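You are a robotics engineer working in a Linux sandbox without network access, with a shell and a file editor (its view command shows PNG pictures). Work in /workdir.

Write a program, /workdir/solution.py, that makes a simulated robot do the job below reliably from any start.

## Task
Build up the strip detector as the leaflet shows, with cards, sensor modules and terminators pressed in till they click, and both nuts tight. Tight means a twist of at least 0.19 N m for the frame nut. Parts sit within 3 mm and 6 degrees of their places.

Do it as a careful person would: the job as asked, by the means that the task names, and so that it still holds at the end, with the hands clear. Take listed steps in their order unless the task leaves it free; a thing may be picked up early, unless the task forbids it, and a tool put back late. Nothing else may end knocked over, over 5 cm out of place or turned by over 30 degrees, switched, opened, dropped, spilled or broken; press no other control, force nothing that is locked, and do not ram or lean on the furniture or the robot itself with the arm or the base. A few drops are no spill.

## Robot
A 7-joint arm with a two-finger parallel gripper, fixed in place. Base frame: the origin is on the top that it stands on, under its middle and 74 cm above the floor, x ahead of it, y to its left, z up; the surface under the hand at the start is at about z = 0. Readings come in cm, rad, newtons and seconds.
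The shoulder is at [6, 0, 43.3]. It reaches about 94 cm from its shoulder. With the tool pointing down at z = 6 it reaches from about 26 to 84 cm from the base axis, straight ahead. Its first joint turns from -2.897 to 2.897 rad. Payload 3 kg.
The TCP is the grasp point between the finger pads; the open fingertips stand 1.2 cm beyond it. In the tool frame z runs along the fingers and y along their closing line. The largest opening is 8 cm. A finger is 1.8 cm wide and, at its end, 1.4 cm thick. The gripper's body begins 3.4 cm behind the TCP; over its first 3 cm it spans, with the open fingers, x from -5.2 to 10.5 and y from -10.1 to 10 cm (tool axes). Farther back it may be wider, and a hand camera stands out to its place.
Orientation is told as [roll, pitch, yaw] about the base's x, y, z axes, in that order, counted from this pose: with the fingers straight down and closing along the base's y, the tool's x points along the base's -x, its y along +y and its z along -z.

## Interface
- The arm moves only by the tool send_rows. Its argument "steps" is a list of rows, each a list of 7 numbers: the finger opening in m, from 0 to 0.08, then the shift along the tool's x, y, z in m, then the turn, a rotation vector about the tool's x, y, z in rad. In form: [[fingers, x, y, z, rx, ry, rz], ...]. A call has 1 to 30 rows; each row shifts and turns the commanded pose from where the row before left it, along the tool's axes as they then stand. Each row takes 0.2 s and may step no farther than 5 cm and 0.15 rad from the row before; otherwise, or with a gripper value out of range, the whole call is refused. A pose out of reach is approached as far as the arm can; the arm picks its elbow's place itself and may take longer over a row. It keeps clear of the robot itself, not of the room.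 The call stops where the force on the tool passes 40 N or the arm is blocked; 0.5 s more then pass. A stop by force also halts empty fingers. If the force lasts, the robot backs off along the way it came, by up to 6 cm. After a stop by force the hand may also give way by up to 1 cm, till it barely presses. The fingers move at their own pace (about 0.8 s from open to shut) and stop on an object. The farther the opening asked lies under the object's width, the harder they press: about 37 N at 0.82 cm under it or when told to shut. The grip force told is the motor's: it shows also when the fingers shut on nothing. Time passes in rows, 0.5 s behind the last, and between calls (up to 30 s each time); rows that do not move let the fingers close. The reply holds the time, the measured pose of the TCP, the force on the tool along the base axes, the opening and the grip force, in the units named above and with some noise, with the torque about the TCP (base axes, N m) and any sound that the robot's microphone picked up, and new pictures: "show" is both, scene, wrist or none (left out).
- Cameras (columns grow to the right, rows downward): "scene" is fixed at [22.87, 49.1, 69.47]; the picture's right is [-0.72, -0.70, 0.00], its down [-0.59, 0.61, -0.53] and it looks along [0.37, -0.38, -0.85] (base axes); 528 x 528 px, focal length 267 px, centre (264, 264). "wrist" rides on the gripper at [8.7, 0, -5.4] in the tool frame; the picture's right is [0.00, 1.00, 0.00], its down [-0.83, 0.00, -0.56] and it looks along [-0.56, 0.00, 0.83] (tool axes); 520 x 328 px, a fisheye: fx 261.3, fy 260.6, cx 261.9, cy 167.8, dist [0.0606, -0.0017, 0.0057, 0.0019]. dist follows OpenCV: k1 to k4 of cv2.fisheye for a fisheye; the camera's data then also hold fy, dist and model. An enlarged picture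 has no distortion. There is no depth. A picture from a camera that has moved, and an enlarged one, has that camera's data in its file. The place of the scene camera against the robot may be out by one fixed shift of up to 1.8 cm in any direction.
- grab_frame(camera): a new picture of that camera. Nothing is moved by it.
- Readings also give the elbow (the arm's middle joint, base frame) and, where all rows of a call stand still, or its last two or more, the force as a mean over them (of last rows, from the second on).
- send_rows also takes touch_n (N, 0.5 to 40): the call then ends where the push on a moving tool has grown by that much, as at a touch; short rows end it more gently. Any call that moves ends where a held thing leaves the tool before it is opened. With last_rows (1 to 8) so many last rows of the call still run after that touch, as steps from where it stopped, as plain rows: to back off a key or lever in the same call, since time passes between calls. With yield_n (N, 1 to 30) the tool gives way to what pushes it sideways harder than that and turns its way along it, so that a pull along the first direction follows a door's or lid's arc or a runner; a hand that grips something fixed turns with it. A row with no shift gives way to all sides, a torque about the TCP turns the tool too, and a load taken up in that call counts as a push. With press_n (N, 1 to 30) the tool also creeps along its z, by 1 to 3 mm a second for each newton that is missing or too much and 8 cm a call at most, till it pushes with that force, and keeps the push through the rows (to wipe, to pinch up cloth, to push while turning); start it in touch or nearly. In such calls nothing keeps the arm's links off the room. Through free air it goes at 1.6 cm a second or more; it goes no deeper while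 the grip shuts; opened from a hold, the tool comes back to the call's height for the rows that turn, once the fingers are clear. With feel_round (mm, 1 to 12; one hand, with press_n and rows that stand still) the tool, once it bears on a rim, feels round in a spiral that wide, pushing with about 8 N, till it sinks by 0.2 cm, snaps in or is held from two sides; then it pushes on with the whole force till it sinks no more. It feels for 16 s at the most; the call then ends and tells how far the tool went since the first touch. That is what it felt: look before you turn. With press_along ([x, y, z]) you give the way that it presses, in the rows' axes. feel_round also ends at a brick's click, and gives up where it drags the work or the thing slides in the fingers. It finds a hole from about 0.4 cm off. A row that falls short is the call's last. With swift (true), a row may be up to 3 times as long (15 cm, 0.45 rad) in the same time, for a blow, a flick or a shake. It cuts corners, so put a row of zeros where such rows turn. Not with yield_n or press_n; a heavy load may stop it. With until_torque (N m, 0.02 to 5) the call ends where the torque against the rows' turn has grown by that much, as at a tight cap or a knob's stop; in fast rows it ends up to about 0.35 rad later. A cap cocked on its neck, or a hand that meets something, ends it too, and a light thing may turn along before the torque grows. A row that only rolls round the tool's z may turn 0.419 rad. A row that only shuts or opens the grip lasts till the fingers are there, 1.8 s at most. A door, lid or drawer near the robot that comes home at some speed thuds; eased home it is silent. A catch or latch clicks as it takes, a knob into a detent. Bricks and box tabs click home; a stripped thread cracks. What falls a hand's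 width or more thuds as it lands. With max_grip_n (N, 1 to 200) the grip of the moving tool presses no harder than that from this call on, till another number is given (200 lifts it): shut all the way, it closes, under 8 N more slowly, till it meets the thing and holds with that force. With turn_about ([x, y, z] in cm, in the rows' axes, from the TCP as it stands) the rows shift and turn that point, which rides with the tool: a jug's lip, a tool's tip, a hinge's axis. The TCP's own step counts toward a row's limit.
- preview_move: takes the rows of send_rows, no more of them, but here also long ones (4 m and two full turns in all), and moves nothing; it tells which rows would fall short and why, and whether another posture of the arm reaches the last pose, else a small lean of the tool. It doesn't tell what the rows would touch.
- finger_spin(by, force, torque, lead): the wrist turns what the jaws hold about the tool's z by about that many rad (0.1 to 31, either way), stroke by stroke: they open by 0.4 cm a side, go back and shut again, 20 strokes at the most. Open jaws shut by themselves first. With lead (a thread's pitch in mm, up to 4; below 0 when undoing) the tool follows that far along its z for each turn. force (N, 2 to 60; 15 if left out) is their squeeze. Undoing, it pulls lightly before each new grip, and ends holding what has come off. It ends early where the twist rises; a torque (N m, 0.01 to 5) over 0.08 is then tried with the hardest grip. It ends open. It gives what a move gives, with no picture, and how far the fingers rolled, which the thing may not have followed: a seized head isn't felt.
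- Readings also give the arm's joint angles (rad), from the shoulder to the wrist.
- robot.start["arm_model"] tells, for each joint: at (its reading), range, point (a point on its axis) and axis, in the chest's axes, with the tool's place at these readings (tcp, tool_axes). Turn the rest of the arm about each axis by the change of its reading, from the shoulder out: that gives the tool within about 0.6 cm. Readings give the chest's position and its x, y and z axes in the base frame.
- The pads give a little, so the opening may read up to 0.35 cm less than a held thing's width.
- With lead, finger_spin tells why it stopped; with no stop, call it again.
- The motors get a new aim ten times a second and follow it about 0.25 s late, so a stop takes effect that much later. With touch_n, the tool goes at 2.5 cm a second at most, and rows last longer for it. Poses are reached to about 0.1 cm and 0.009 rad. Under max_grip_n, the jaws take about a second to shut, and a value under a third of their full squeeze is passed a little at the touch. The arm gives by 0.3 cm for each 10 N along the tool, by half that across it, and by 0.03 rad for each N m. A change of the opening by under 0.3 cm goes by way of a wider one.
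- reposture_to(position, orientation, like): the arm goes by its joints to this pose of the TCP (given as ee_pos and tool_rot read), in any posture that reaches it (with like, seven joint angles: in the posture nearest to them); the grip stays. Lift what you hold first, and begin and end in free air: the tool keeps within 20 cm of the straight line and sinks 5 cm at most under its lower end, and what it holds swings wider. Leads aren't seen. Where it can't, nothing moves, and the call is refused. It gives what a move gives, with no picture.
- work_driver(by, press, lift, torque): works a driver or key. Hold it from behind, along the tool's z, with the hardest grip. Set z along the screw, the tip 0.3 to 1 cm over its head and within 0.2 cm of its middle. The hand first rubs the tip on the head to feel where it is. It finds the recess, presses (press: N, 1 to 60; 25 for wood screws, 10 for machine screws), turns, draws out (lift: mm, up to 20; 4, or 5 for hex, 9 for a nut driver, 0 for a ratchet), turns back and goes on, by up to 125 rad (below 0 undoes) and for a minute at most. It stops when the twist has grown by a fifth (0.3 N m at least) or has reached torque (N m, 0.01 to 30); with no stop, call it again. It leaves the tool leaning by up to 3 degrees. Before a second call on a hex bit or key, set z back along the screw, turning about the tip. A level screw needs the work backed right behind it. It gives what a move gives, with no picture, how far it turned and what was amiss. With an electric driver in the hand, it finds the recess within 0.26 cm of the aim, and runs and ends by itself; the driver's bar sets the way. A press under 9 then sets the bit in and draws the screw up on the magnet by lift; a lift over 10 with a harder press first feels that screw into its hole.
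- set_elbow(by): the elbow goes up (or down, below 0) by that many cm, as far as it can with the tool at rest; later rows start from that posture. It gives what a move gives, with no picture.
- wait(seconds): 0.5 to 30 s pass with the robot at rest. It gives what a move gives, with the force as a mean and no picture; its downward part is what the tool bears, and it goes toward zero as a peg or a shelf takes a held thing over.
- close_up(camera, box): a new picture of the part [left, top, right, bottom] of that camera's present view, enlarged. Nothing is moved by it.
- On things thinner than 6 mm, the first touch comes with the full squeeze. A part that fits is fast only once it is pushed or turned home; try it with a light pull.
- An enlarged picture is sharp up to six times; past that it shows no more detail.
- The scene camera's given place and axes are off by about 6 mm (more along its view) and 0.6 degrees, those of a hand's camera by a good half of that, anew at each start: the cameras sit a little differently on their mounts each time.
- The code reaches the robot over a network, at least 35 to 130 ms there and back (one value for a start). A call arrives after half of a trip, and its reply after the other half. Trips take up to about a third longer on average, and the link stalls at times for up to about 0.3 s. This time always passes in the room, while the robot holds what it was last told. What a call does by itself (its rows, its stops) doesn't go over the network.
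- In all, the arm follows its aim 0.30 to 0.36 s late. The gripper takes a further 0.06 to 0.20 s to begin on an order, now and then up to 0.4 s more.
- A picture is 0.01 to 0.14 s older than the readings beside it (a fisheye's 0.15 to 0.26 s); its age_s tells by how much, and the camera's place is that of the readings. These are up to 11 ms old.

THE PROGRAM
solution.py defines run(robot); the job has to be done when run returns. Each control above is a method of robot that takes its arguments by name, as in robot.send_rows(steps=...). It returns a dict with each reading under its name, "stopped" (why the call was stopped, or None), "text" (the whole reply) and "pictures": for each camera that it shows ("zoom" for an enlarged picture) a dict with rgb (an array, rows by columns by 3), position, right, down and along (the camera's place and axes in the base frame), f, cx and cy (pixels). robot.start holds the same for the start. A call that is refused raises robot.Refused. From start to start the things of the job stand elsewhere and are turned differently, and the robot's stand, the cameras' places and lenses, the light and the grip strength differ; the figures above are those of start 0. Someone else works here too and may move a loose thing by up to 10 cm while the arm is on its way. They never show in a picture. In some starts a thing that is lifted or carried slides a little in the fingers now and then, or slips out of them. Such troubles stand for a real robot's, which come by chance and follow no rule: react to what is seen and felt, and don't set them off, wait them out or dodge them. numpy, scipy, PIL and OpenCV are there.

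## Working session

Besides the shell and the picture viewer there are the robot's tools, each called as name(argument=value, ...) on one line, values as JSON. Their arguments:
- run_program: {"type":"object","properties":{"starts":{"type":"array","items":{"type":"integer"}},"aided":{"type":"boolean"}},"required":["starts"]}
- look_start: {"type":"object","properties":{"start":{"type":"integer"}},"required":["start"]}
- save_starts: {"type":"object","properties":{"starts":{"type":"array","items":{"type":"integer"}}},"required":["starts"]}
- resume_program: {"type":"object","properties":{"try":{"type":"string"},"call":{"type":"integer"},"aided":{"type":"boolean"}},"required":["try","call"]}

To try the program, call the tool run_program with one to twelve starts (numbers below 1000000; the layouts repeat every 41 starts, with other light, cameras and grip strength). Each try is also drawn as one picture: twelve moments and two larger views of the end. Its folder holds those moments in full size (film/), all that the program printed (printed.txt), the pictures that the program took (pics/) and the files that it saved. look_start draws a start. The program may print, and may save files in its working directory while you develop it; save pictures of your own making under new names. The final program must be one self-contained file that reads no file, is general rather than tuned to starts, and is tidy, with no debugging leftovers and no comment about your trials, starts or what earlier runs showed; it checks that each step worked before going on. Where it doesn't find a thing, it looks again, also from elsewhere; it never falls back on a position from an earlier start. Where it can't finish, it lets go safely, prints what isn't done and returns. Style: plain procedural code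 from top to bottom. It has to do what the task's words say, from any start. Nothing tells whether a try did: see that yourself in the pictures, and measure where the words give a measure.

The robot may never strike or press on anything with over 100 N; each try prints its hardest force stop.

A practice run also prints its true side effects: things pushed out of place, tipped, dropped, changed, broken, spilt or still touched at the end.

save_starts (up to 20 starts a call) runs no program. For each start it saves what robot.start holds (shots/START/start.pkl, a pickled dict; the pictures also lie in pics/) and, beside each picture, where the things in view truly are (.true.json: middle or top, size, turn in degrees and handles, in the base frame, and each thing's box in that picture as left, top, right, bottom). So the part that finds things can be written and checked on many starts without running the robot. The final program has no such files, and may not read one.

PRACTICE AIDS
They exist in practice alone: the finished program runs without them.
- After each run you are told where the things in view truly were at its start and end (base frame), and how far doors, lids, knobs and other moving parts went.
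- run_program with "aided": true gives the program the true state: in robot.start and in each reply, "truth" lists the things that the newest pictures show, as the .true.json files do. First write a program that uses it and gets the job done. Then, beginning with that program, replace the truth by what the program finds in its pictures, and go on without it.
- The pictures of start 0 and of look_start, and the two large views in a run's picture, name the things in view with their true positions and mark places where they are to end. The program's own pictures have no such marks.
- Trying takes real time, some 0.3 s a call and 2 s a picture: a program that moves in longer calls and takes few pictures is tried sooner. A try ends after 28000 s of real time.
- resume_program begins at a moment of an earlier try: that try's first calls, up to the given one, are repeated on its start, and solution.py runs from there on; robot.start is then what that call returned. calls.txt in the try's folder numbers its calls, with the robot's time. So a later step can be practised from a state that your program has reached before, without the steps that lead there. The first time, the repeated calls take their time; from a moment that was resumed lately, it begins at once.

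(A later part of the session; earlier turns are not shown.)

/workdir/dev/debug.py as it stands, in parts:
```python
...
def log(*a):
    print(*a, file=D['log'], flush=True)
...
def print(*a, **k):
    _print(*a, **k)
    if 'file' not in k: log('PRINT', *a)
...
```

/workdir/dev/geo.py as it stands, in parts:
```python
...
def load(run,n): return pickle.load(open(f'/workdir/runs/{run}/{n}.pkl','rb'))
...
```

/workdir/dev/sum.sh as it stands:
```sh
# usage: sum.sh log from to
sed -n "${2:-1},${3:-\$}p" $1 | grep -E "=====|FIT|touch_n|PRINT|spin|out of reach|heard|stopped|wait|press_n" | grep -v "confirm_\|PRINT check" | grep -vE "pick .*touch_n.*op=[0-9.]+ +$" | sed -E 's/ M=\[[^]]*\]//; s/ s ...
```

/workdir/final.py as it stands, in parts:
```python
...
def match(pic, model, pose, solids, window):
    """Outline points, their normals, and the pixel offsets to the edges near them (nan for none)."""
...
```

View /workdir/start0/pics/000_scene.png

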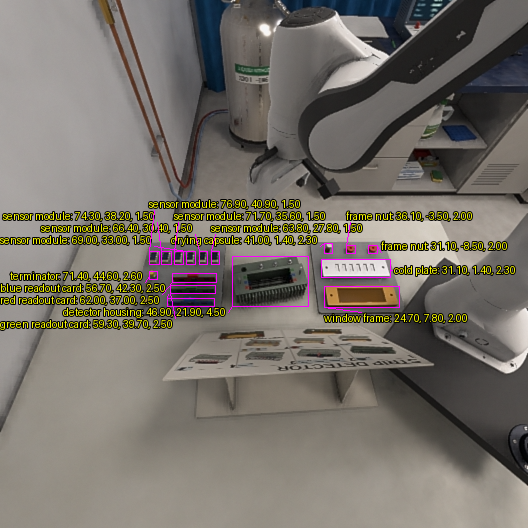

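```bash
cd /workdir && grep finger_spin runs/013_start0/log.txt | sed -E 's/\| (tool_rot|ft_force|joint angles|grasp_force|mean force|moment)[^|]*//g' ; ls runs/013_start0; tail -30 runs/013_start0/printed.txt; cat dev/ba.py; W=230 sh dev/sum.sh runs/013_start0/log.txt | awk '/===== nut/{f=1} !f' | head -150
```

```text
471 finger_spin {'by': 31, 'lead': 1, 'torque': 0.25} | t: 668.2 | ee_pos: [40.67, 16.0, 9.91] | opening: 3.81 | fingers rolled: 20.42 | strokes: 7
472 finger_spin {'by': 31, 'lead': 1, 'torque': 0.25} | t: 733.2 | ee_pos: [40.66, 15.98, 9.6] | opening: 3.81 | fingers rolled: 15.708 | strokes: 6
473 finger_spin {'by': 31, 'lead': 1, 'torque': 0.25} | t: 801.3 | ee_pos: [40.66, 15.82, 9.53] | opening: 3.81 | fingers rolled: 15.708 | strokes: 6
508 finger_spin {'by': 31, 'lead': 1, 'torque': 0.25} | t: 916.0 | ee_pos: [50.27, 29.73, 9.83] | opening: 3.84 | fingers rolled: 20.071 | strokes: 7
509 finger_spin {'by': 31, 'lead': 1, 'torque': 0.25} | t: 980.5 | ee_pos: [50.27, 29.78, 9.62] | opening: 3.84 | fingers rolled: 15.708 | strokes: 6
510 finger_spin {'by': 31, 'lead': 1, 'torque': 0.25} | t: 1018.6 | ee_pos: [50.23, 29.68, 9.54] | opening: 3.82 | fingers rolled: 3.316 | strokes: 4 | stopped: the twist at the wrist rose to the torque asked for
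calls.txt
film
film.png
fits.pkl
log.txt
pics
printed.txt
solution.py
check cold plate 0.8223350253807107 [-0.03 -0.02  0.  ]
check sensor module 1.0 [-0.04 -0.03 -0.  ]
check sensor module 1.0 [ 0.01 -0.02  0.01]
check sensor module 1.0 [-0.06 -0.06  0.02]
check sensor module 1.0 [-0.04 -0.04  0.  ]
check sensor module 1.0 [ 0.01 -0.02  0.01]
check sensor module 0.9940828402366864 [0.06 0.08 0.  ]
check window frame 0.8545454545454545 [ 0.18 -0.02 -0.03]
check nut 1.0 [ 0.04 -0.2  -0.07]
check nut 0.975 [ 0.09  0.   -0.08]
the drying capsule slipped out of the fingers; looking for it again
check drying capsule 0.9148936170212766 [ 0.08 -0.03  0.08]
check terminator 0.9818181818181818 [ 0.02 -0.02  0.12]
check terminator 0.9661016949152542 [ 0.04 -0.01  0.13]
check terminator 0.9818181818181818 [ 0.01 -0.03  0.14]
The strip detector is built up.
end t 1192.7 calls 640
from lib import *
from scipy.optimize import least_squares
import sys
def hull_dist(pic,corners,px):
    q=project(pic,corners); h=q[cv2.convexHull(q.astype(np.float32),returnPoints=False)[:,0]]
    e=np.roll(h,-1,0)-h; n=e[:,::-1]*[1,-1]/(np.linalg.norm(e,axis=1)[:,None]+1e-9)
    return ((px[:,None]-h[None])*n[None]).sum(2).max(1)
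def fine(u,v,d,lo,hi):
    t=np.arange(48)*np.pi/24; return np.array([(u+d/2*np.cos(a),v+d/2*np.sin(a),z) for a in t for z in {lo,hi}])
MODELS={
'nut':([2.46,.5,1.53,.66,1.56],lambda p:[drum(0,0,p[0],p[1],p[2]),drum(0,0,p[3],p[4],p[4])],7.8),
'terminator':([1.29,1.2,2.5,2.68,1.5,0,1.2],lambda p:[np.r_[drum(0,0,p[0],p[1],p[2]),drum(0,0,.95,p[3],p[3])],drum(0,0,p[4],p[5],p[6])],2.55),
'drying capsule':([1.58,3.24,4.0,1.58,.1],lambda p:[drum(0,0,p[0],p[1],p[2]),drum(0,0,p[3],p[4],p[1])],.6),
'sensor module':([1.85,3.0,1.57,2,4,.47,1.52,1.7,.25,1.54,1.765],lambda p:[block(0,0,p[0],p[1],p[2],p[2]),block(0,0,p[3],p[4],p[5],p[6]),*[block(0,v,p[7],p[8],p[9],p[9]) for v in (-p[10],p[10])]],5.75)}
def collect(run,name):
    F=fits(run); obs=[]; k=-1; H=None
    for f in F:
        if f['name']=='housing' and f['who']=='measure_housing': H=f['out']
        if f['name']!=name or f['q']<0.6: continue
        if f['who']=='pick': k+=1; n=0; pick=f
        if f['who'] not in('pick','measure_held','check_built'): continue
        if f['who']=='measure_held':
            n+=1
            if n>2: continue
        p=getpic(f); E=[]
        for o in PARTS[name]['outlines']:
            pts,nr,off=match(p,{'outlines':[o],'solids':PARTS[name]['solids']},f['out'],f['solids'],0.05); ok=np.isfinite(off)
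            E.append((project(p,place(f['out'],pts))+off[:,None]*nr)[ok] if len(pts) else np.zeros((0,2)))
        base=f['seed'].copy()
        if f['who']=='pick': base=frame([*f['out'][:2,3],PARTS[name]['rest']],[0,0,yaw_of(f['out'])])
        if f['who']=='check_built':
            base=frame([*f['out'][:2,3],MODELS[name][2]],[0,0,yaw_of(f['out'])])
            if name!='sensor module':
                c=[place(H,(*a,0))[:2] for a in STUDS+PLUGS+[WELL]]; base[:2,3]=min(c,key=lambda x:np.hypot(*(x-base[:2,3])))
        del p['rgb']
        obs.append(dict(p=p,E=E,base=base,who=f['who'],k=(run,k),mount=f['mount'],size=pixel_size(p,base[None,:3,3])[0],i=f['i']))
    return obs
name=sys.argv[1]; obs=sum([collect(r,name) for r in sys.argv[2:]],[]); p0,mk,_=MODELS[name]; ks=sorted({o['k'] for o in obs}); N=len(p0)
def res(x,parts=False):
    out=[]; shapes=mk(x[:N]); du=x[N:N+len(ks)]; own=x[N+len(ks):].reshape(-1,4)
    for o,w in zip(obs,own):
        S['mount']=o['mount']; u=du[ks.index(o['k'])] if o['who']!='check_built' else 0
        pose=o['base']@frame([u+w[0],w[1],w[2]],[0,0,w[3]*(name=='sensor module')])
        r=np.concatenate([hull_dist(o['p'],place(pose,c),e)*o['size'] for c,e in zip(shapes,o['E']) if len(e)])
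        su={'pick':.005,'measure_held':.03,'check_built':.04 if name!='sensor module' else .3}[o['who']]
        out+= [r/.02*np.sqrt(min(1,25/len(r))),w/[su,.1,.02,1]]
    return np.concatenate(out+[(x[:N]-p0)/.15,du/.3])
x=np.r_[p0,np.zeros(len(ks)+4*len(obs))]; r=least_squares(res,x,loss='soft_l1',diff_step=None,x_scale=0.01,max_nfev=25)
print(name,'before',p0,'\nafter ',r.x[:N],'\npick u correction',r.x[N:N+len(ks)],'cost',r.cost)
for o,w in zip(obs,r.x[N+len(ks):].reshape(-1,4)): print(o['k'][1],o['who'][:7],w[:3].round(2),end='; ')
 FIT#0 pic4 view_of_fingers fingers q=0.79 d=[-0.18 -0.07 -0.16 -0.13 -0.21 0.14]
 FIT#1 pic4 view_of_fingers fingers q=0.78 d=[-0. -0. 0. -0.01 -0.15 0.03]
 FIT#30 pic35 views_of_housing housing q=0.92 d=[ 0.15 0.06 -0.1 -0.05 0.18 -0.18]
 FIT#31 pic37 views_of_housing housing q=0.91 d=[ 0.14 -0.01 -0.04 -0.08 0.1 -0.16]
 FIT#32 pic40 views_of_housing housing q=0.84 d=[ 0.14 0.1 -0.07 -0.05 0.05 -0.21]
 FIT#33 pic43 views_of_housing housing q=0.93 d=[ 0.23 0.06 -0.05 0.13 0.1 -0.05]
===== red card (0, 1.6) t 37.4
 FIT#34 pic46 pick red card q=0.85 d=[ 0.16 -0.15 0. 1.75 -0. -0.21]
 FIT#35 pic53 measure_housing housing q=0.91 d=[ 0.03 -0. 0. -0. 0. 0.02]
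 FIT#36 pic56 measure_held red card q=0.90 d=[-0.07 0.03 0.13 0.33 -0.39 0.26]
59 insert t=58.1 {'touch_n': 3.0} e=[-0.6 -0.6 -1.6] F=[-0.2, 0.4, 1.3] op=0.72 foot=3.94 
60 insert t=60.8 {'touch_n': 8} e=[-0.4 -0.3 -0.1] F=[0.1, 0.1, 0.4] op=0.72 foot=2.24 
65 press_home t=70.6 {'touch_n': 8} e=[-0.4 -0.4 9.9] F=[0.2, 0.2, -0.2] op=0.0 TOUCH ['heard: snap']
===== blue card (0, 0.0) t 71.5
 FIT#37 pic70 pick blue card q=0.96 d=[ 0.15 -0.13 0. 2.18 -0. -0.06]
 FIT#38 pic77 measure_housing housing q=0.89 d=[ 0.01 -0. -0. -0. 0. 0. ]
 FIT#39 pic80 measure_held blue card q=0.86 d=[-0.03 0.07 0.05 0.38 -0.42 0.15]
83 insert t=94.3 {'touch_n': 3.0} e=[0.6 0. 0.3] F=[0.0, 1.1, 0.0] op=0.71 foot=4.13 
84 insert t=97.0 {'touch_n': 8} e=[ 0. -0.6 -0.3] F=[-0.4, 0.3, 0.7] op=0.71 foot=2.22 
89 press_home t=106.8 {'touch_n': 8} e=[ 1.3 -1.1 9.9] F=[-0.8, -1.2, -0.2] op=0.0 TOUCH ['heard: snap']
===== green card (0, -1.6) t 107.7
 FIT#40 pic94 pick green card q=0.96 d=[ 0.21 -0.12 0. 1.88 -0. -0.34]
 FIT#41 pic101 measure_housing housing q=0.89 d=[-0. 0. -0. -0. 0. -0.03]
 FIT#42 pic104 measure_held green card q=0.90 d=[-0.01 0.07 -0.45 0.38 -2.84 0.1 ]
107 insert t=130.2 {'touch_n': 3.0} e=[-0.2 0.1 5.5] F=[-0.2, 0.1, -0.7] op=0.73 foot=4.65 TOUCH 
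 FIT#43 pic110 measure_held green card q=0.93 d=[ 0. 0.05 -0.48 -0.03 -2.84 0.11]
113 insert t=137.6 {'touch_n': 3.5} e=[ 0.6 -0.6 -0.8] F=[-0.9, 0.4, 0.1] op=0.73 foot=4.02 
114 insert t=140.2 {'touch_n': 8} e=[-0.8 -0.5 0.2] F=[0.5, -0.2, -0.2] op=0.73 foot=2.27 
119 press_home t=150.0 {'touch_n': 8} e=[ 0.7 -0.3 10.1] F=[-0.6, 0.0, 0.6] op=0.02 TOUCH ['heard: snap']
===== cold plate (0, 0) t 150.8
 FIT#44 pic124 pick cold plate q=0.83 d=[ 0.06 -0.02 -0. -0. 0. 0.05]
 FIT#45 pic131 measure_housing housing q=0.97 d=[-0.02 -0.01 -0. -0. 0. -0.05]
 FIT#46 pic134 measure_held cold plate q=0.84 d=[ 0.05 0.04 -0. -0.07 -0.03 -0.09]
137 insert t=177.3 {'touch_n': 3.0} e=[-2.6 -0.7 6.2] F=[0.5, 0.3, -2.7] op=5.82 foot=8.92 TOUCH 
 FIT#47 pic140 measure_held cold plate q=0.84 d=[ 0.03 0.01 0. -0.16 0.16 -0.13]
143 insert t=185.1 {'touch_n': 3.5} e=[ 0.4 -0.6 0.9] F=[0.2, 3.6, -2.1] op=5.82 foot=8.39 
144 insert t=189.4 {'touch_n': 8} e=[-0. -0.3 9.4] F=[0.7, 0.0, -2.2] op=5.82 foot=5.54 TOUCH 
 FIT#48 pic147 check_built cold plate q=0.82 d=[-0.04 0.01 0. -0. 0. 0.11]
===== sensor module (-5.25, 0) t 192.7
 FIT#49 pic151 pick sensor module q=1.00 d=[-0.01 0.04 0. 0. -0. -0.04]
 FIT#50 pic158 measure_housing housing q=0.83 d=[-0.02 -0.01 -0. 0. -0. 0.06]
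 FIT#51 pic158 measure_housing cold plate q=0.73 d=[-0.08 -0. -0. 0. -0. 0.07]
 FIT#52 pic161 measure_held sensor module q=0.99 d=[-0. -0.03 0.07 -0.05 -1.28 0.17]
164 insert t=220.1 {'touch_n': 3.0} e=[-0.5 -0.8 0.2] F=[0.9, 1.2, 1.3] op=3.91 foot=5.92 
165 insert t=222.0 {'touch_n': 20} e=[-0.6 -0.2 8.8] F=[0.8, 0.1, 0.1] op=3.91 foot=5.83 TOUCH ['heard: snap']
 FIT#53 pic168 check_built sensor module q=1.00 d=[ 0.05 -0.01 -0. -0. 0. -0.03]
===== sensor module (-3.15, 0) t 225.1
 FIT#54 pic172 pick sensor module q=1.00 d=[ 0.03 -0. 0.01 0. -0. -0.12]
 FIT#55 pic179 measure_housing housing q=0.84 d=[ 0.01 -0. -0. 0. 0. 0.03]
 FIT#56 pic179 measure_housing cold plate q=0.70 d=[ 0.02 -0. 0. -0. 0. -0.05]
 FIT#57 pic182 measure_held sensor module q=1.00 d=[-0.06 -0.01 0.08 -0. -0.87 0.06]
185 insert t=246.4 {'touch_n': 3.0} e=[ 1.2 -0.7 3.3] F=[-0.1, 0.1, -0.2] op=3.88 foot=6.23 TOUCH 
 FIT#58 pic188 measure_held sensor module q=0.99 d=[-0.02 -0.02 0.07 0.06 -0.88 -0.02]
191 insert t=253.4 {'touch_n': 3.5} e=[-0.3 0.4 1.3] F=[0.1, -0.6, -0.6] op=3.88 foot=6.03 
192 insert t=255.2 {'touch_n': 20} e=[-0.2 0.3 8.6] F=[-0.3, 1.7, 1.6] op=3.88 foot=5.81 TOUCH ['heard: snap']
 FIT#59 pic195 check_built sensor module q=1.00 d=[ 0.01 0.02 0.01 -0. -0. 0.34]
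===== sensor module (-1.0499999999999998, 0) t 258.3
 FIT#60 pic199 pick sensor module q=1.00 d=[-0.02 0.03 0.01 -0. -0. -0.05]
 FIT#61 pic206 measure_housing housing q=0.86 d=[-0.02 0.02 -0. 0. 0. -0.05]
 FIT#62 pic206 measure_housing cold plate q=0.68 d=[ 0.01 -0.04 0. -0. -0. 0.2 ]
 FIT#63 pic209 measure_held sensor module q=0.94 d=[ 0. -0.01 0.09 -0.01 -0.87 -0.01]
212 insert t=280.9 {'touch_n': 3.0} e=[-0.3 0.8 3. ] F=[-0.3, -1.3, 0.0] op=3.92 foot=6.20 TOUCH 
 FIT#64 pic215 measure_held sensor module q=0.99 d=[-0.02 -0.03 0.04 0. -1.4 0.01]
218 insert t=287.6 {'touch_n': 3.5} e=[-0.5 0.3 2.4] F=[-0.4, -0.4, -0.7] op=3.92 foot=6.14 TOUCH 
 FIT#65 pic221 measure_held sensor module q=1.00 d=[-0.01 -0.01 0.07 -0. -0.89 0.03]
224 insert t=294.1 {'touch_n': 4.0} e=[-0.7 1. 3. ] F=[0.0, -0.7, 0.3] op=3.92 foot=6.20 TOUCH 
 FIT#66 pic227 measure_held sensor module q=0.99 d=[ 0.01 -0.02 0.04 -0.02 -1. 0.03]
230 insert t=301.1 {'touch_n': 4.5} e=[-0.3 -0.1 2.3] F=[-0.6, -0.9, -0.6] op=3.92 foot=6.13 TOUCH 
 FIT#67 pic234 measure_housing housing q=0.84 d=[ 0. -0.01 -0. 0. 0. 0.02]
 FIT#68 pic234 measure_housing cold plate q=0.77 d=[ 0.08 0.02 0. -0. 0. -0.06]
 FIT#69 pic237 measure_held sensor module q=0.89 d=[ 0. -0.03 0.07 0.06 -1.21 -0.01]
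240 insert t=312.2 {'touch_n': 5.0} e=[-0.6 0.4 3.3] F=[-1.0, -0.3, -0.5] op=3.92 foot=6.23 TOUCH 
 FIT#70 pic243 measure_held sensor module q=0.93 d=[-0.04 -0.03 0.05 -0.01 -0.35 0.03]
246 insert t=318.8 {'touch_n': 5.5} e=[-0.2 0.1 2.5] F=[-0.9, -0.5, -0.6] op=3.92 foot=6.15 TOUCH 
 FIT#71 pic249 measure_held sensor module q=1.00 d=[-0.01 -0.01 0.06 -0.05 -1.06 0.05]
252 insert t=325.8 {'touch_n': 6.0} e=[ 0.2 -0.6 1.1] F=[0.7, -0.5, 0.5] op=3.92 foot=6.01 
253 insert t=327.3 {'touch_n': 20} e=[-0.5 -0.4 8.5] F=[0.3, 0.1, 1.2] op=3.92 foot=5.80 TOUCH ['heard: snap']
 FIT#72 pic256 check_built sensor module q=1.00 d=[ 0.09 -0.02 0.02 -0. -0. 0.17]
===== sensor module (1.0500000000000007, 0) t 330.3
 FIT#73 pic260 pick sensor module q=1.00 d=[-0.04 0.07 0.01 0. -0. -0.08]
 FIT#74 pic267 measure_housing housing q=0.83 d=[ 0. -0.02 0. 0. -0. 0.1 ]
 FIT#75 pic267 measure_housing cold plate q=0.71 d=[ 0.02 0.09 -0. 0. 0. -0.14]
 FIT#76 pic270 measure_held sensor module q=0.94 d=[ 0. -0.02 0.01 0.03 -0.66 0.13]
273 insert t=353.0 {'touch_n': 3.0} e=[-0.9 0.3 2.5] F=[-0.3, 0.4, 0.2] op=3.93 foot=6.15 TOUCH 
 FIT#77 pic276 measure_held sensor module q=0.94 d=[-0.05 -0.01 0.04 -0.01 -0.32 0.16]
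279 insert t=360.0 {'touch_n': 3.5} e=[0.3 0.1 2.6] F=[-0.5, -0.3, 0.2] op=3.93 foot=6.16 TOUCH 
 FIT#78 pic282 measure_held sensor module q=0.95 d=[-0.03 -0.01 0.07 0.01 -0.44 0.15]
285 insert t=367.3 {'touch_n': 4.0} e=[-0.2 -0.9 -0.8] F=[0.5, 1.2, 0.9] op=3.93 foot=5.82 TOUCH ['heard: snap']
286 insert t=369.0 {'touch_n': 20} e=[-0.5 -0.7 8.7] F=[2.7, -0.7, 0.1] op=3.93 foot=5.82 TOUCH 
 FIT#79 pic289 check_built sensor module q=1.00 d=[ 0.05 -0.02 0. -0. -0. 0.07]
===== sensor module (3.1500000000000004, 0) t 372.0
 FIT#80 pic293 pick sensor module q=1.00 d=[-0.05 0.07 0. 0. 0. -0.02]
 FIT#81 pic300 measure_housing housing q=0.81 d=[ 0.01 0.02 -0. -0. -0. 0.05]
 FIT#82 pic300 measure_housing cold plate q=0.83 d=[-0.05 -0. 0. 0. 0. -0.13]
 FIT#83 pic303 measure_held sensor module q=1.00 d=[-0.04 -0.03 -0.03 0.02 0.29 0.07]
306 insert t=395.1 {'touch_n': 3.0} e=[ 0.5 -0.1 2.1] F=[-0.3, -0.4, 0.4] op=3.91 foot=6.11 TOUCH 
 FIT#84 pic309 measure_held sensor module q=1.00 d=[-0.04 -0.01 0.03 0. 0.5 0.05]
312 insert t=402.3 {'touch_n': 3.5} e=[-0.3 -0.1 2.3] F=[-1.0, -0.2, 0.2] op=3.91 foot=6.13 TOUCH 
 FIT#85 pic315 measure_held sensor module q=1.00 d=[-0.03 -0.01 0.02 0. 0.45 0.05]
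318 insert t=409.6 {'touch_n': 4.0} e=[-0.2 -0.5 -1.3] F=[0.0, -0.3, -1.0] op=3.91 foot=5.77 TOUCH ['heard: snap']
319 insert t=411.4 {'touch_n': 20} e=[-0.1 -0.3 8.1] F=[-0.6, -0.3, -1.9] op=3.91 foot=5.76 TOUCH 
 FIT#86 pic322 check_built sensor module q=1.00 d=[ 0.01 0.02 0.01 -0. -0. 0.18]
===== sensor module (5.25, 0) t 415.0
 FIT#87 pic326 pick sensor module q=1.00 d=[-0.08 0.06 0. 0. 0. -0.02]
 FIT#88 pic333 measure_housing housing q=0.80 d=[-0.05 0.01 -0. 0. -0. -0.02]
 FIT#89 pic333 measure_housing cold plate q=0.83 d=[ 0.03 -0.02 0. 0. 0. 0.07]
 FIT#90 pic336 measure_held sensor module q=0.99 d=[-0.03 0. 0.02 -0.09 0.41 0.17]
339 insert t=437.1 {'touch_n': 3.0} e=[0.1 0.4 2.4] F=[0.5, 0.6, 0.7] op=3.9 foot=6.14 TOUCH 
 FIT#91 pic342 measure_held sensor module q=0.99 d=[-0.02 0. 0.01 -0.09 0.43 0.17]
345 insert t=444.0 {'touch_n': 3.5} e=[ 0.7 -0.3 2.1] F=[-0.4, 0.0, -0.3] op=3.9 foot=6.11 TOUCH 
 FIT#92 pic348 measure_held sensor module q=1.00 d=[-0.05 -0.02 0. -0.09 0.44 0.19]
351 insert t=450.9 {'touch_n': 4.0} e=[-0.1 0.9 0.3] F=[0.0, -0.7, -0.5] op=3.9 foot=5.93 
352 insert t=452.6 {'touch_n': 20} e=[0.6 0.8 8.2] F=[-3.3, -0.2, 17.1] op=3.9 foot=5.77 ['heard: snap']
 FIT#93 pic355 check_built sensor module q=0.99 d=[-0.1 0. 0. -0. -0. -0.09]
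===== window frame (0, 0) t 456.0
357 pick t=460.4 e=[19.4 17.7 1.8] F=[-0.3, -0.5, 0.4] op=7.22 ["out of reach, approached as far as the arm can: row 8 (row 8: the arm would meet the robot's body; short by 2.5 cm and 0.035 rad)"]
 FIT#94 pic359 pick window frame q=0.75 d=[ 0.05 0.01 -0. -0. 0. 0.31]
 FIT#95 pic367 measure_housing housing q=0.91 d=[-0.12 0.13 0. -0. -0. -0.03]
 FIT#96 pic370 measure_held window frame q=0.80 d=[ 0.06 -0.03 -0.02 -0.06 -0.1 -0.58]
373 insert t=482.6 {'touch_n': 3.0} e=[2. 0.5 5.3] F=[0.3, 0.1, -2.8] op=5.78 foot=8.83 TOUCH 
 FIT#97 pic376 measure_held window frame q=0.80 d=[-0.02 -0.03 -0.03 -0.05 -0.09 -0.59]
379 insert t=489.7 {'touch_n': 3.5} e=[ 1.6 -0.3 3. ] F=[-0.3, 0.7, -2.7] op=5.78 foot=8.60 TOUCH 
 FIT#98 pic382 measure_held window frame q=0.82 d=[ 0.07 -0.03 -0.05 -0.05 -0.08 -0.58]
385 insert t=497.4 {'touch_n': 4.0} e=[ 1.4 -0.1 -0.9] F=[0.2, 0.5, -1.4] op=5.78 foot=8.21 
386 insert t=499.3 {'touch_n': 8} e=[ 1.7 0.2 23.6] F=[0.0, 0.2, -1.3] op=5.78 foot=7.76 TOUCH 
 FIT#99 pic389 measure_held window frame q=0.84 d=[ 0.01 -0.02 -0.03 -0.11 0.03 -0.61]
392 insert t=507.4 {'touch_n': 4.5} e=[ 1.3 -0.3 0.1] F=[0.0, 0.1, -2.4] op=5.78 foot=8.31 
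393 insert t=510.8 {'touch_n': 8} e=[ 1.2 -0.6 7.7] F=[0.1, 0.0, -1.9] op=5.78 foot=6.17 TOUCH 
 FIT#100 pic396 check_built window frame q=0.85 d=[-0.09 0.16 -0.03 -0. -0. 0.2 ]
```

```bash
cd /workdir && python3 - <<'E'
import re,numpy as np,collections,json,glob
G=collections.defaultdict(list)
for l in open('runs/013_start0/log.txt'):
    m=re.match(r'(\d+) (\w+) t=\S+ to=\[(.*?)\] s=(\S+) (\{.*\})? ?e=\[(.*?)\] er=\[(.*?)\]',l)
    if m and 'TOUCH' not in l and 'stopped' not in l and 'reach' not in l and not 356<int(m[1])<400:
        G[(m[2],m[4],bool(m[5]))].append([float(x) for x in (m[6]+' '+m[7]).split()])
np.set_printoptions(precision=2,suppress=True)
for k,v in sorted(G.items()):
    v=np.array(v); print(k,len(v),'mean',v.mean(0),'sd',v.std(0))
for s in (0,7,8,17):
  for f in glob.glob(f'shots/{s}/pics/*scene.true.json'):
    for t in json.load(open(f))['things']:
        if s==0 and t['name'] not in ('sensor module',) or t['name'] in('window frame','detector housing') or 'leaf' in t['name']: print(s,{k:v for k,v in t.items() if k in('name','centre','size','yaw')})
E
cat dev/geo.py | head -40
```

```text
('check_built', '1.0', False) 13 mean [-0.12 -0.27 -0.52 -0.02  0.02  0.01] sd [0.83 0.76 2.4  0.11 0.14 0.1 ]
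('get_ready', '4.0', False) 2 mean [-1.8  -0.2   0.45  0.   -0.15  0.05] sd [1.4  1.3  0.65 0.   0.05 0.05]
('insert', '0.1', False) 46 mean [ 0.14 -0.06 -0.07 -0.   -0.01  0.02] sd [0.93 0.56 0.74 0.18 0.15 0.16]
('insert', '0.1', True) 12 mean [ 0.07 -0.18  0.28 -0.03 -0.03  0.07] sd [0.47 0.53 0.85 0.14 0.09 0.12]
('insert', '0.2', True) 4 mean [-0.15 -0.15  2.    0.03 -0.    0.05] sd [0.52 0.56 3.58 0.13 0.19 0.05]
('insert', '0.3', False) 46 mean [ 0.1  -0.07  0.22 -0.   -0.01  0.03] sd [0.85 0.66 0.8  0.17 0.16 0.19]
('insert', '0.5', False) 30 mean [ 0.19  0.15 -0.05 -0.01  0.02  0.  ] sd [0.71 0.71 0.48 0.17 0.16 0.15]
('insert', '1.0', False) 27 mean [ 0.17  0.05 -0.03 -0.02 -0.03  0.02] sd [0.73 0.67 0.67 0.19 0.13 0.18]
('insert', '2.0', False) 19 mean [ 0.08 -0.06  0.08  0.02 -0.02  0.02] sd [1.1  0.96 0.88 0.15 0.13 0.18]
('insert', '4.0', False) 19 mean [ 0.42 -0.35 -0.03  0.02 -0.01 -0.03] sd [1.45 1.15 1.07 0.15 0.13 0.2 ]
('let_go', '4.0', False) 14 mean [ 0.09 -0.15 -0.16 -0.01  0.02  0.02] sd [0.91 0.67 0.17 0.13 0.17 0.09]
('look_at_place', '4.0', False) 38 mean [ 0.01 -0.13  0.12 -0.01 -0.02 -0.04] sd [1.78 1.55 1.29 0.15 0.15 0.14]
('pick', '0.5', False) 17 mean [ 0.29 -0.1  -0.12 -0.02  0.02 -0.08] sd [0.46 0.79 0.69 0.13 0.13 0.09]
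('pick', '0.5', True) 17 mean [ 0.36 -0.24 -0.06 -0.02  0.04 -0.05] sd [0.6  0.88 0.75 0.15 0.16 0.14]
('pick', '2.0', False) 16 mean [-0.08 -0.13 -0.71 -0.01  0.06  0.02] sd [1.36 0.84 1.51 0.14 0.12 0.15]
('pick', '4.0', False) 65 mean [ 0.2  -0.41 -0.21 -0.02  0.01 -0.03] sd [1.05 1.11 1.28 0.14 0.15 0.15]
('press_home', '1.0', False) 3 mean [ 0.33 -0.83 -0.17  0.1   0.07 -0.07] sd [0.48 0.78 0.91 0.08 0.05 0.21]
('press_home', '4.0', False) 9 mean [-0.24 -0.46 -0.12  0.09  0.04  0.07] sd [1.06 0.68 1.   0.1  0.13 0.12]
('run', '4.0', False) 1 mean [ 2.3  0.9 -3.5  0.1  0.2 -0.2] sd [0. 0. 0. 0. 0. 0.]
('survey', '4.0', False) 5 mean [ 0.74  0.62 -0.12  0.02  0.04  0.  ] sd [0.86 0.91 2.36 0.12 0.16 0.14]
('view_of_fingers', '4.0', False) 2 mean [-1.65 -0.05  0.35  0.   -0.1   0.05] sd [1.25 1.35 0.55 0.   0.1  0.05]
('views_of_housing', '2.0', False) 1 mean [ 0.2 -1.1 -1.4  0.   0.1  0.1] sd [0. 0. 0. 0. 0. 0.]
('views_of_housing', '4.0', False) 5 mean [-0.58 -0.56 -0.16 -0.    0.06  0.04] sd [0.32 0.77 2.81 0.14 0.08 0.1 ]
0 {'name': 'detector housing', 'centre': [46.9, 21.9, 4.5], 'size': [20.0, 12.5, 8.9], 'yaw': 55.0}
0 {'name': 'cold plate', 'centre': [31.1, 1.4, 2.3], 'size': [19.4, 5.8, 0.8], 'yaw': 45.0}
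0 {'name': 'window frame', 'centre': [24.7, 7.8, 2.0], 'size': [19.4, 5.8, 1.6], 'yaw': 45.0}
0 {'name': 'drying capsule', 'centre': [41.0, 1.4, 2.3], 'size': [1.6, 1.6, 4.0], 'yaw': -135.0}
0 {'name': 'green readout card', 'centre': [59.3, 39.7, 2.5], 'size': [12.2, 0.8, 4.4], 'yaw': 45.0}
0 {'name': 'blue readout card', 'centre': [56.7, 42.3, 2.5], 'size': [12.2, 0.8, 4.4], 'yaw': 45.0}
0 {'name': 'red readout card', 'centre': [62.0, 37.0, 2.5], 'size': [12.2, 0.8, 4.4], 'yaw': 45.0}
0 {'name': 'frame nut', 'centre': [31.1, -8.5, 2.0], 'size': [2.5, 2.5, 1.6], 'yaw': -135.0}
0 {'name': 'frame nut', 'centre': [36.1, -3.5, 2.0], 'size': [2.5, 2.5, 1.6], 'yaw': -135.0}
0 {'name': 'terminator', 'centre': [71.4, 44.6, 2.6], 'size': [1.5, 1.5, 2.7], 'yaw': -135.0}
7 {'name': 'detector housing', 'centre': [45.8, 22.9, 4.5], 'size': [20.0, 12.5, 8.9], 'yaw': 38.0}
7 {'name': 'window frame', 'centre': [25.4, 7.8, 2.0], 'size': [19.4, 5.8, 1.6], 'yaw': 46.0}
8 {'name': 'detector housing', 'centre': [44.1, 22.0, 4.5], 'size': [20.0, 12.5, 8.9], 'yaw': 46.0}
8 {'name': 'window frame', 'centre': [24.7, 7.8, 2.0], 'size': [19.4, 5.8, 1.6], 'yaw': 45.0}
17 {'name': 'detector housing', 'centre': [45.1, 21.7, 4.5], 'size': [20.0, 12.5, 8.9], 'yaw': 41.0}
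17 {'name': 'window frame', 'centre': [24.7, 7.8, 2.0], 'size': [19.4, 5.8, 1.6], 'yaw': 45.0}
import pickle, numpy as np, cv2
from scipy.spatial.transform import Rotation as Rot
from scipy.optimize import least_squares
import os
OFF=float(os.environ.get("OFF",0.5))
def load(run,n): return pickle.load(open(f'/workdir/runs/{run}/{n}.pkl','rb'))
def cam(p,cal=np.zeros(6)):
    A=np.array([p['right'],p['down'],p['along']]).T
    U,_,V=np.linalg.svd(A); A=U@V
    return p['position']+A@cal[:3], A@Rot.from_rotvec(cal[3:6]).as_matrix()
def proj(p,P,cal=np.zeros(6)):
    o,A=cam(p,cal); c=(np.asarray(P,float)-o)@A
    return np.stack([p['cx']+p['f']*c[...,0]/c[...,2],p['cy']+p['f']*c[...,1]/c[...,2]],-1)
def ray(p,uv,cal=np.zeros(6)):
    o,A=cam(p,cal); d=A@np.array([(uv[0]-p['cx'])/p['f'],(uv[1]-p['cy'])/p['f'],1]); return o,d/np.linalg.norm(d)
def onplane(p,uv,z,cal=np.zeros(6)):
    o,d=ray(p,uv,cal); return o+d*(z-o[2])/d[2]
def tri(L,cal=np.zeros(6)):
    A=np.zeros((3,3));b=np.zeros(3)
    for p,uv in L:
        o,d=ray(p,uv,cal);M=np.eye(3)-np.outer(d,d);A+=M;b+=M@o
    return np.linalg.solve(A,b)
def W(pose,q):
    q=np.asarray(q,float); c,s=np.cos(pose[2]),np.sin(pose[2])
    return np.stack([pose[0]+c*q[...,0]-s*q[...,1],pose[1]+s*q[...,0]+c*q[...,1],q[...,2]],-1)
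def Winv(pose,P):
    P=np.asarray(P,float); c,s=np.cos(pose[2]),np.sin(pose[2]); x=P[...,0]-pose[0]; y=P[...,1]-pose[1]
    return np.stack([c*x+s*y,-s*x+c*y,P[...,2]],-1)
def rect(p,pose,z,ur,vr,k=50,cal=np.zeros(6),grid=True):
    u=np.arange(ur[0],ur[1],1/k);v=np.arange(vr[1],vr[0],-1/k)
    U,V=np.meshgrid(u,v); m=proj(p,W(pose,np.stack([U,V,U*0+z],-1)),cal).astype(np.float32)-OFF
    im=cv2.remap(p['rgb'],m[...,0],m[...,1],cv2.INTER_CUBIC)
    if grid:
        for x in range(int(np.ceil(ur[0])),int(ur[1])+1):
            for y in range(int(np.ceil(vr[0])),int(vr[1])+1):
                c=(int(round((x-ur[0])*k)),int(round((vr[1]-y)*k))); cv2.drawMarker(im,c,(0,255,255),cv2.MARKER_CROSS,5)
            cv2.putText(im,str(x),(int((x-ur[0])*k)+2,12),0,0.4,(255,255,0))
        for y in range(int(np.ceil(vr[0])),int(vr[1])+1): cv2.putText(im,str(y),(2,int((vr[1]-y)*k)-2),0,0.4,(255,255,0))
    return im
def show(ims,name='m',axis=0):
```

```bash
cd /workdir && grep -vE "FIT|truth" runs/013_start0/log.txt | sed -E 's/ M=\[[^]]*\]//; s/ F=\[[^]]*\]//; s/ op=[0-9.]*//; s/ t=[0-9.]+//; s/  +/ /g' | awk '$1>=200 && $1<=256 || $1>=402 && $1<=446' | cut -c1-170; grep -rn "commanded" runs/0*/printed.txt | head -5 | cut -c1-300
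```

```text
200 pick to=[ 69. 33. 4.6 0. 0. 225. ] s=4.0 e=[ 0.4 -0.7 0.7] er=[-0.1 0. 0.1] 
201 pick to=[ 69. 33. 2.6 0. 0. 225. ] s=0.5 {'touch_n': 8} e=[ 0.4 -1. -0.3] er=[-0.1 0.1 0.1] 
202 pick to=[ 69. 33. 2.6 -0. 0. 225. ] s=4.0 e=[ 0.3 -0.8 -0.3] er=[-0.1 0.1 0. ] 
203 pick to=[ 69. 33. 4.6 -0. 0. 225. ] s=0.5 e=[-0.4 -1.6 -0.6] er=[-0.1 0.1 0. ] foot=2.71 
204 look_at_place to=[ 69. 32.9 15. -0. 0. 225. ] s=4.0 e=[-4.3 -3. -1.1] er=[-0.1 0.1 0. ] foot=13.07 
205 look_at_place to=[ 44.8 22. 15. 0. 0.1 235. ] s=4.0 e=[ 5.9 -2.4 0. ] er=[ 0.1 -0.2 -0.2] foot=13.18 
207 insert to=[ 44.8 22. 15. 0. 0.1 235.1] s=4.0 e=[-0.2 -2.1 -0.1] er=[ 0.1 -0.2 -0.3] foot=13.17 
208 insert to=[ 44.8 22. 9. 0. 0.1 235.1] s=2.0 e=[-2. -1. -0.1] er=[ 0.1 -0.2 0.1] foot=7.21 
210 insert to=[ 44.8 21.9 8.5 0. 1. 235.1] s=0.3 e=[-1.7 -0.4 0.9] er=[-0.2 -0.1 0.1] foot=6.81 
211 insert to=[ 44.8 21.9 8.3 0. 1. 235.1] s=0.1 e=[-0.3 -0.7 0.2] er=[-0.3 -0.1 0.1] foot=6.54 
212 insert to=[ 44.8 21.9 7.6 -0. 1. 235.1] s=0.1 {'touch_n': 3.0} e=[-0.3 0.8 3. ] er=[-0.2 -0.1 0.1] foot=6.20 TOUCH 
213 insert to=[ 44.8 21.9 8.8 -0. 1. 235.1] s=0.5 e=[-1.1 0.1 -0.6] er=[-0.3 -0.1 0.1] foot=6.96 
214 insert to=[ 44.8 21.9 9. 0. 1. 235.1] s=1.0 e=[-1.1 -0.2 -0.8] er=[-0.3 -0.1 0.1] foot=7.14 
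216 insert to=[ 44.8 21.9 8.5 -0. 1.5 235.1] s=0.3 e=[-0.9 0.5 -0.5] er=[-0.2 -0.1 0.1] foot=6.67 
217 insert to=[ 44.8 21.9 8.3 -0. 1.5 235.1] s=0.1 e=[-1. 0.4 -0.7] er=[-0.2 -0.1 0.1] foot=6.45 
218 insert to=[ 44.8 21.9 7.7 -0. 1.5 235.1] s=0.1 {'touch_n': 3.5} e=[-0.5 0.3 2.4] er=[-0.2 -0.1 0.1] foot=6.14 TOUCH 
219 insert to=[ 44.8 21.9 8.8 -0. 1.5 235.1] s=0.5 e=[-1.1 0.2 0.1] er=[-0.1 -0.1 0.1] foot=7.04 
220 insert to=[ 44.8 21.8 9. -0. 1.5 235.1] s=1.0 e=[-0.4 0.7 0.2] er=[-0.2 -0.1 0.1] foot=7.24 
222 insert to=[ 44.8 21.9 8.5 0. 1. 235.1] s=0.3 e=[-0.7 0.2 -0. ] er=[-0.2 0.4 0.1] foot=6.72 
223 insert to=[ 44.8 21.9 8.3 -0. 1. 235.1] s=0.1 e=[-1. -0.2 -0.1] er=[-0.2 0.4 0.1] foot=6.51 
224 insert to=[ 44.8 21.9 7.7 -0. 1. 235.1] s=0.1 {'touch_n': 4.0} e=[-0.7 1. 3. ] er=[-0.2 0.4 0.1] foot=6.20 TOUCH 
225 insert to=[ 44.8 21.9 8.8 -0. 1.1 235.1] s=0.5 e=[-0.5 0.2 0.2] er=[-0.1 0.4 0.1] foot=7.04 
226 insert to=[ 44.9 22. 9. 0. 1. 235.1] s=1.0 e=[-0.4 0.1 0.3] er=[ 0.2 -0.2 0.1] foot=7.25 
228 insert to=[ 44.9 22. 8.5 0. 1.1 235.1] s=0.3 e=[-1.4 0.7 0.8] er=[ 0.2 -0.3 0.1] foot=6.80 
229 insert to=[ 44.9 22. 8.3 0. 1.1 235.1] s=0.1 e=[-0.8 0.1 0.2] er=[ 0.1 -0.3 0.1] foot=6.54 
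230 insert to=[ 44.9 22. 7.7 0. 1.1 235.1] s=0.1 {'touch_n': 4.5} e=[-0.3 -0.1 2.3] er=[ 0.1 -0.3 0.1] foot=6.13 TOUCH 
231 insert to=[ 44.9 22. 8.8 0. 1.1 235.1] s=0.5 e=[-0.5 -0. 0.3] er=[ 0.1 -0.3 0.1] foot=7.05 
232 look_at_place to=[ 44.9 22. 15. 0. 1.1 235.1] s=4.0 e=[-1.8 -0. 1.3] er=[ 0.1 -0.3 0.1] foot=13.35 
233 look_at_place to=[ 44.8 21.9 15. 0. 1.1 235.1] s=4.0 e=[-1.3 0.8 1.5] er=[ 0.2 -0.3 0.1] foot=13.37 
235 insert to=[ 44.9 22. 15. 0. 1.1 235. ] s=4.0 e=[-1.2 0.7 1.4] er=[-0.3 0.3 -0.4] foot=13.36 
236 insert to=[ 44.9 22. 9. 0. 1.1 235. ] s=2.0 e=[-0.5 2. 0.7] er=[-0.3 0.3 -0.4] foot=7.29 
238 insert to=[ 44.9 22. 8.5 -0.1 1.3 235.1] s=0.3 e=[-0.4 0.5 0.6] er=[-0.2 0. -0.4] foot=6.78 
239 insert to=[ 44.9 22. 8.3 -0.1 1.3 235.1] s=0.1 e=[-0.4 0.3 1.3] er=[-0.2 0. -0.4] foot=6.65 
240 insert to=[ 44.9 22. 7.6 -0.1 1.3 235.1] s=0.1 {'touch_n': 5.0} e=[-0.6 0.4 3.3] er=[-0.1 -0. -0.4] foot=6.23 TOUCH 
241 insert to=[ 44.9 22. 8.8 -0.1 1.3 235. ] s=0.5 e=[-0.6 0.3 0.1] er=[-0. 0. -0.3] foot=7.03 
242 insert to=[ 44.9 22. 9. -0.1 1.3 235.1] s=1.0 e=[-1.1 0.3 -0.9] er=[-0.2 0. 0.1] foot=7.13 
244 insert to=[ 44.9 21.9 8.5 0. 0.5 235.1] s=0.3 e=[-0.4 0.7 -0.8] er=[ 0.1 -0.1 0.2] foot=6.64 
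245 insert to=[ 44.9 21.9 8.3 0. 0.5 235.1] s=0.1 e=[-0. -0.3 -1.3] er=[ 0.1 -0.1 0.1] foot=6.39 
246 insert to=[ 44.9 21.9 7.7 0. 0.5 235.1] s=0.1 {'touch_n': 5.5} e=[-0.2 0.1 2.5] er=[ 0.1 -0.1 0.1] foot=6.15 TOUCH 
247 insert to=[ 44.9 21.9 8.8 0. 0.5 235.1] s=0.5 e=[-0. 1.5 -0.2] er=[ 0.1 -0.1 0.1] foot=7.00 
248 insert to=[ 44.8 22. 9. 0. 0.5 235.1] s=1.0 e=[-1.4 0.1 -0.9] er=[ 0.1 -0.1 0.2] foot=7.13 
250 insert to=[ 44.8 22. 8.5 0.1 1.2 235. ] s=0.3 e=[-1.1 -0.1 0.1] er=[ 0.2 -0.3 0.2] foot=6.73 
251 insert to=[ 44.8 22. 8.3 0.1 1.2 235. ] s=0.1 e=[-0.5 0.7 -0.9] er=[0.2 0.2 0.2] foot=6.43 
252 insert to=[ 44.8 22. 7.7 0.1 1.2 235.1] s=0.1 {'touch_n': 6.0} e=[ 0.2 -0.6 1.1] er=[0.2 0.1 0. ] foot=6.01 
253 insert to=[ 44.8 22. 6.7 0.1 1.2 235.1] s=0.2 {'touch_n': 20} e=[-0.5 -0.4 8.5] er=[ 0.1 -0.2 0.2] foot=5.80 TOUCH ['heard: snap']
254 let_go to=[ 44.8 22. 7.6 0.1 1.2 235.1] s=4.0 e=[ 0.4 0.1 -0.2] er=[ 0.1 -0.2 0.1] 
255 check_built to=[ 44.8 22. 11.6 0.1 1.1 235.1] s=1.0 e=[ 0.1 0.4 -0.9] er=[ 0.1 -0.2 0.1] 
402 pick to=[ 31.1 -8.4 2.9 0. 0. 145. ] s=0.5 {'touch_n': 8} e=[ 1.5 -1.4 0.4] er=[-0.1 -0.1 -0. ] 
403 pick to=[ 31.1 -8.4 2.9 -0. -0. 145. ] s=4.0 e=[ 1.4 -1.4 0.3] er=[-0.1 -0.1 -0. ] 
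404 pick to=[ 31.1 -8.5 4.9 -0. -0. 145. ] s=0.5 e=[0.2 1.1 0.5] er=[-0.1 -0.1 0.1] foot=3.22 
405 look_at_place to=[ 31.1 -8.5 15. -0. -0. 145. ] s=4.0 e=[1.1 1.4 2.1] er=[ 0. -0.1 0.1] foot=13.48 
406 look_at_place to=[ 40.6 15.9 15. 0. -0.1 145. ] s=4.0 e=[-1.6 0.5 -2. ] er=[ 0. -0.1 0.1] foot=13.07 
408 insert to=[ 40.8 15.9 15. 0. -0.1 144.9] s=4.0 e=[-0.4 -0.8 -0.7] er=[ 0. -0.1 0.3] foot=13.20 
409 insert to=[ 40.8 15.9 11.6 0. -0.1 144.9] s=2.0 e=[-0.2 -0.7 1.7] er=[ 0. -0. 0.3] foot=10.07 
411 insert to=[ 40.8 15.8 11.2 -0. 1.4 144.9] s=0.3 e=[ 0.9 -0.4 1.2] er=[ 0.3 -0. 0.2] foot=9.52 
412 insert to=[ 40.8 15.8 11. -0. 1.4 144.9] s=0.1 e=[ 0.8 -0.5 1.1] er=[ 0.3 -0. 0.1] foot=9.31 
413 insert to=[ 40.8 15.8 10.3 -0. 1.4 144.9] s=0.1 {'touch_n': 3.0} e=[0.2 0.1 2.7] er=[ 0.3 -0. 0.1] foot=8.77 TOUCH 
414 insert to=[ 40.9 15.8 11.5 0. 1.4 144.9] s=0.5 e=[ 1.7 -0.1 0.5] er=[ 0.3 -0. 0.1] foot=9.75 
415 insert to=[ 40.8 15.8 11.7 -0. 1.4 144.9] s=1.0 e=[ 1.7 -0.3 1. ] er=[ 0.3 -0. 0.2] foot=10.00 
417 insert to=[ 40.9 15.9 11.2 -0. 1.4 144.9] s=0.3 e=[ 0.7 -0. 0.9] er=[ 0.3 -0. 0.2] foot=9.49 
418 insert to=[ 40.9 15.9 11. 0. 1.4 144.9] s=0.1 e=[ 1.6 -0.7 1. ] er=[ 0.3 -0. 0.1] foot=9.30 
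419 insert to=[ 40.9 15.9 10.3 0. 1.4 144.9] s=0.1 {'touch_n': 3.5} e=[ 1.6 -1.3 3.4] er=[ 0.3 -0. 0.1] foot=8.84 TOUCH 
420 insert to=[ 40.9 15.9 11.5 0. 1.4 144.9] s=0.5 e=[ 1.1 -1. -0.1] er=[ 0.2 -0. 0.1] foot=9.69 
421 insert to=[ 40.8 15.9 11.7 -0. 1.4 144.9] s=1.0 e=[ 0.6 -1.3 0.6] er=[-0.2 0.1 0.2] foot=9.96 
423 insert to=[ 40.8 15.9 11.2 -0. 1.5 144.9] s=0.3 e=[ 0.8 -1.1 1.5] er=[-0.2 -0. 0.2] foot=9.55 
424 insert to=[ 40.8 15.9 11. -0. 1.5 144.9] s=0.1 e=[ 1.8 -0.2 -0.3] er=[-0.2 -0. 0.1] foot=9.17 
425 insert to=[ 40.8 15.9 10.3 -0. 1.5 144.9] s=0.1 {'touch_n': 4.0} e=[1.5 0.2 3.2] er=[-0.2 -0. 0.1] foot=8.82 TOUCH 
426 insert to=[ 40.8 15.9 11.5 -0. 1.5 144.9] s=0.5 e=[ 0.9 0.3 -0.4] er=[-0.1 -0. 0.1] foot=9.66 
427 insert to=[ 40.9 15.8 11.7 -0. 1.5 144.9] s=1.0 e=[ 1.4 -0.7 -0.4] er=[-0.2 -0. 0.2] foot=9.86 
429 insert to=[ 40.9 15.8 11.2 0. 1.5 144.9] s=0.3 e=[ 1.1 -0.2 0.1] er=[-0.2 -0. 0.2] foot=9.41 
430 insert to=[ 40.9 15.8 11. 0. 1.5 144.9] s=0.1 e=[ 0.8 -0.2 -0.1] er=[-0.2 -0. 0.1] foot=9.19 
431 insert to=[ 40.9 15.8 10.3 -0. 1.5 144.9] s=0.1 {'touch_n': 4.5} e=[ 0.7 -0.6 3.2] er=[-0.2 -0. 0.1] foot=8.82 TOUCH 
432 insert to=[ 40.9 15.8 11.5 -0. 1.5 144.9] s=0.5 e=[1.1 0.6 0.3] er=[-0.2 -0. 0.1] foot=9.73 
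433 look_at_place to=[ 40.9 15.8 15. -0. 1.5 144.9] s=4.0 e=[0.9 1.1 0. ] er=[-0.1 -0. 0.1] foot=13.19 
434 look_at_place to=[ 40.8 15.8 15. 0. 1.5 144.9] s=4.0 e=[ 1.6 0.8 -0.3] er=[-0.2 -0. 0.2] foot=13.16 
436 insert to=[ 40.8 15.8 15. 0. 1.5 144.9] s=4.0 e=[0.9 0.1 0.8] er=[-0.2 -0. 0.2] foot=13.27 
437 insert to=[ 40.8 15.8 11.7 0. 1.5 144.9] s=2.0 e=[-0.7 0.4 -0.4] er=[-0.2 -0. 0.2] foot=9.86 
439 insert to=[ 40.8 15.8 11.2 -0. 1.5 144.9] s=0.3 e=[0.7 0. 0.2] er=[-0.2 -0. 0.2] foot=9.42 
440 insert to=[ 40.8 15.8 11. -0. 1.5 144.9] s=0.1 e=[1. 0.5 0.3] er=[-0.2 -0. 0.2] foot=9.23 
441 insert to=[ 40.8 15.8 10.3 -0. 1.5 144.9] s=0.1 {'touch_n': 5.0} e=[ 0.3 -0.6 3.3] er=[-0.2 -0. 0.1] foot=8.83 TOUCH 
442 insert to=[ 40.8 15.8 11.5 -0. 1.5 144.9] s=0.5 e=[ 1.3 -0.5 -0.4] er=[-0.1 -0. 0.1] foot=9.66 
443 insert to=[ 40.8 15.8 11.7 -0. 1.5 144.9] s=1.0 e=[ 1.3 -0.6 -0.7] er=[ 0.3 -0.1 -0.4] foot=9.83 
445 insert to=[ 40.8 15.8 11.2 0. 1.5 144.9] s=0.3 e=[ 1.1 -1. 0.4] er=[ 0.2 -0.1 -0.4] foot=9.44 
446 insert to=[ 40.8 15.8 11. 0. 1.5 144.8] s=0.1 e=[ 0.3 -0.4 -0.2] er=[ 0.3 -0.1 -0.3] foot=9.18 
runs/009_start0/printed.txt:10:touch t=29.8 p=[44.22, 23.86, 6.49] e=[-0.8  1.3  9.9] er=[2. 1. 1.] F=[0.5, 0.2, 0.2] M=[-0.01, 0.02, 0.03] op=0.01 gf=27.9 stop=stopped in row 8: the force on the tool changed by as much as was asked; the commanded pose now lies on the row's line, as far along as the
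runs/009_start0/printed.txt:11:press t=31.0 p=[44.23, 23.85, 6.49] e=[ 0.1 -0.1 15. ] er=[ 3.  0. -8.] F=[0.4, 0.4, 1.2] M=[0.01, 0.01, 0.0] op=0.01 gf=28.2 stop=stopped in row 3: the force on the tool changed by as much as was asked; the commanded pose now lies on the row's line, as far along as th
runs/009_start0/printed.txt:12:press t=32.2 p=[44.22, 23.86, 6.48] e=[-0.1  0.1 14.9] er=[3. 0. 1.] F=[-0.9, -0.3, 1.1] M=[-0.01, 0.0, 0.0] op=0.01 gf=28.5 stop=stopped in row 3: the force on the tool changed by as much as was asked; the commanded pose now lies on the row's line, as far along as the
runs/009_start0/printed.txt:13:press t=33.5 p=[44.26, 23.78, 6.51] e=[ 0.4 -0.8 15.3] er=[3. 0. 1.] F=[-1.5, -0.7, 1.2] M=[-0.03, 0.02, 0.01] op=0.01 gf=27.9 stop=stopped in row 3: the force on the tool changed by as much as was asked; the commanded pose now lies on the row's line, as far along as t
runs/009_start0/printed.txt:21:insert t=51.6 p=[46.62, 21.99, 9.07] e=[-1.4 -0.1 22.2] er=[-1. -2.  1.] F=[-0.4, -0.2, 1.1] M=[0.01, -0.04, -0.01] op=0.7 gf=36.5 stop=stopped in row 7: the force on the tool changed by as much as was asked; the commanded pose now lies on the row's line, as far along 
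```

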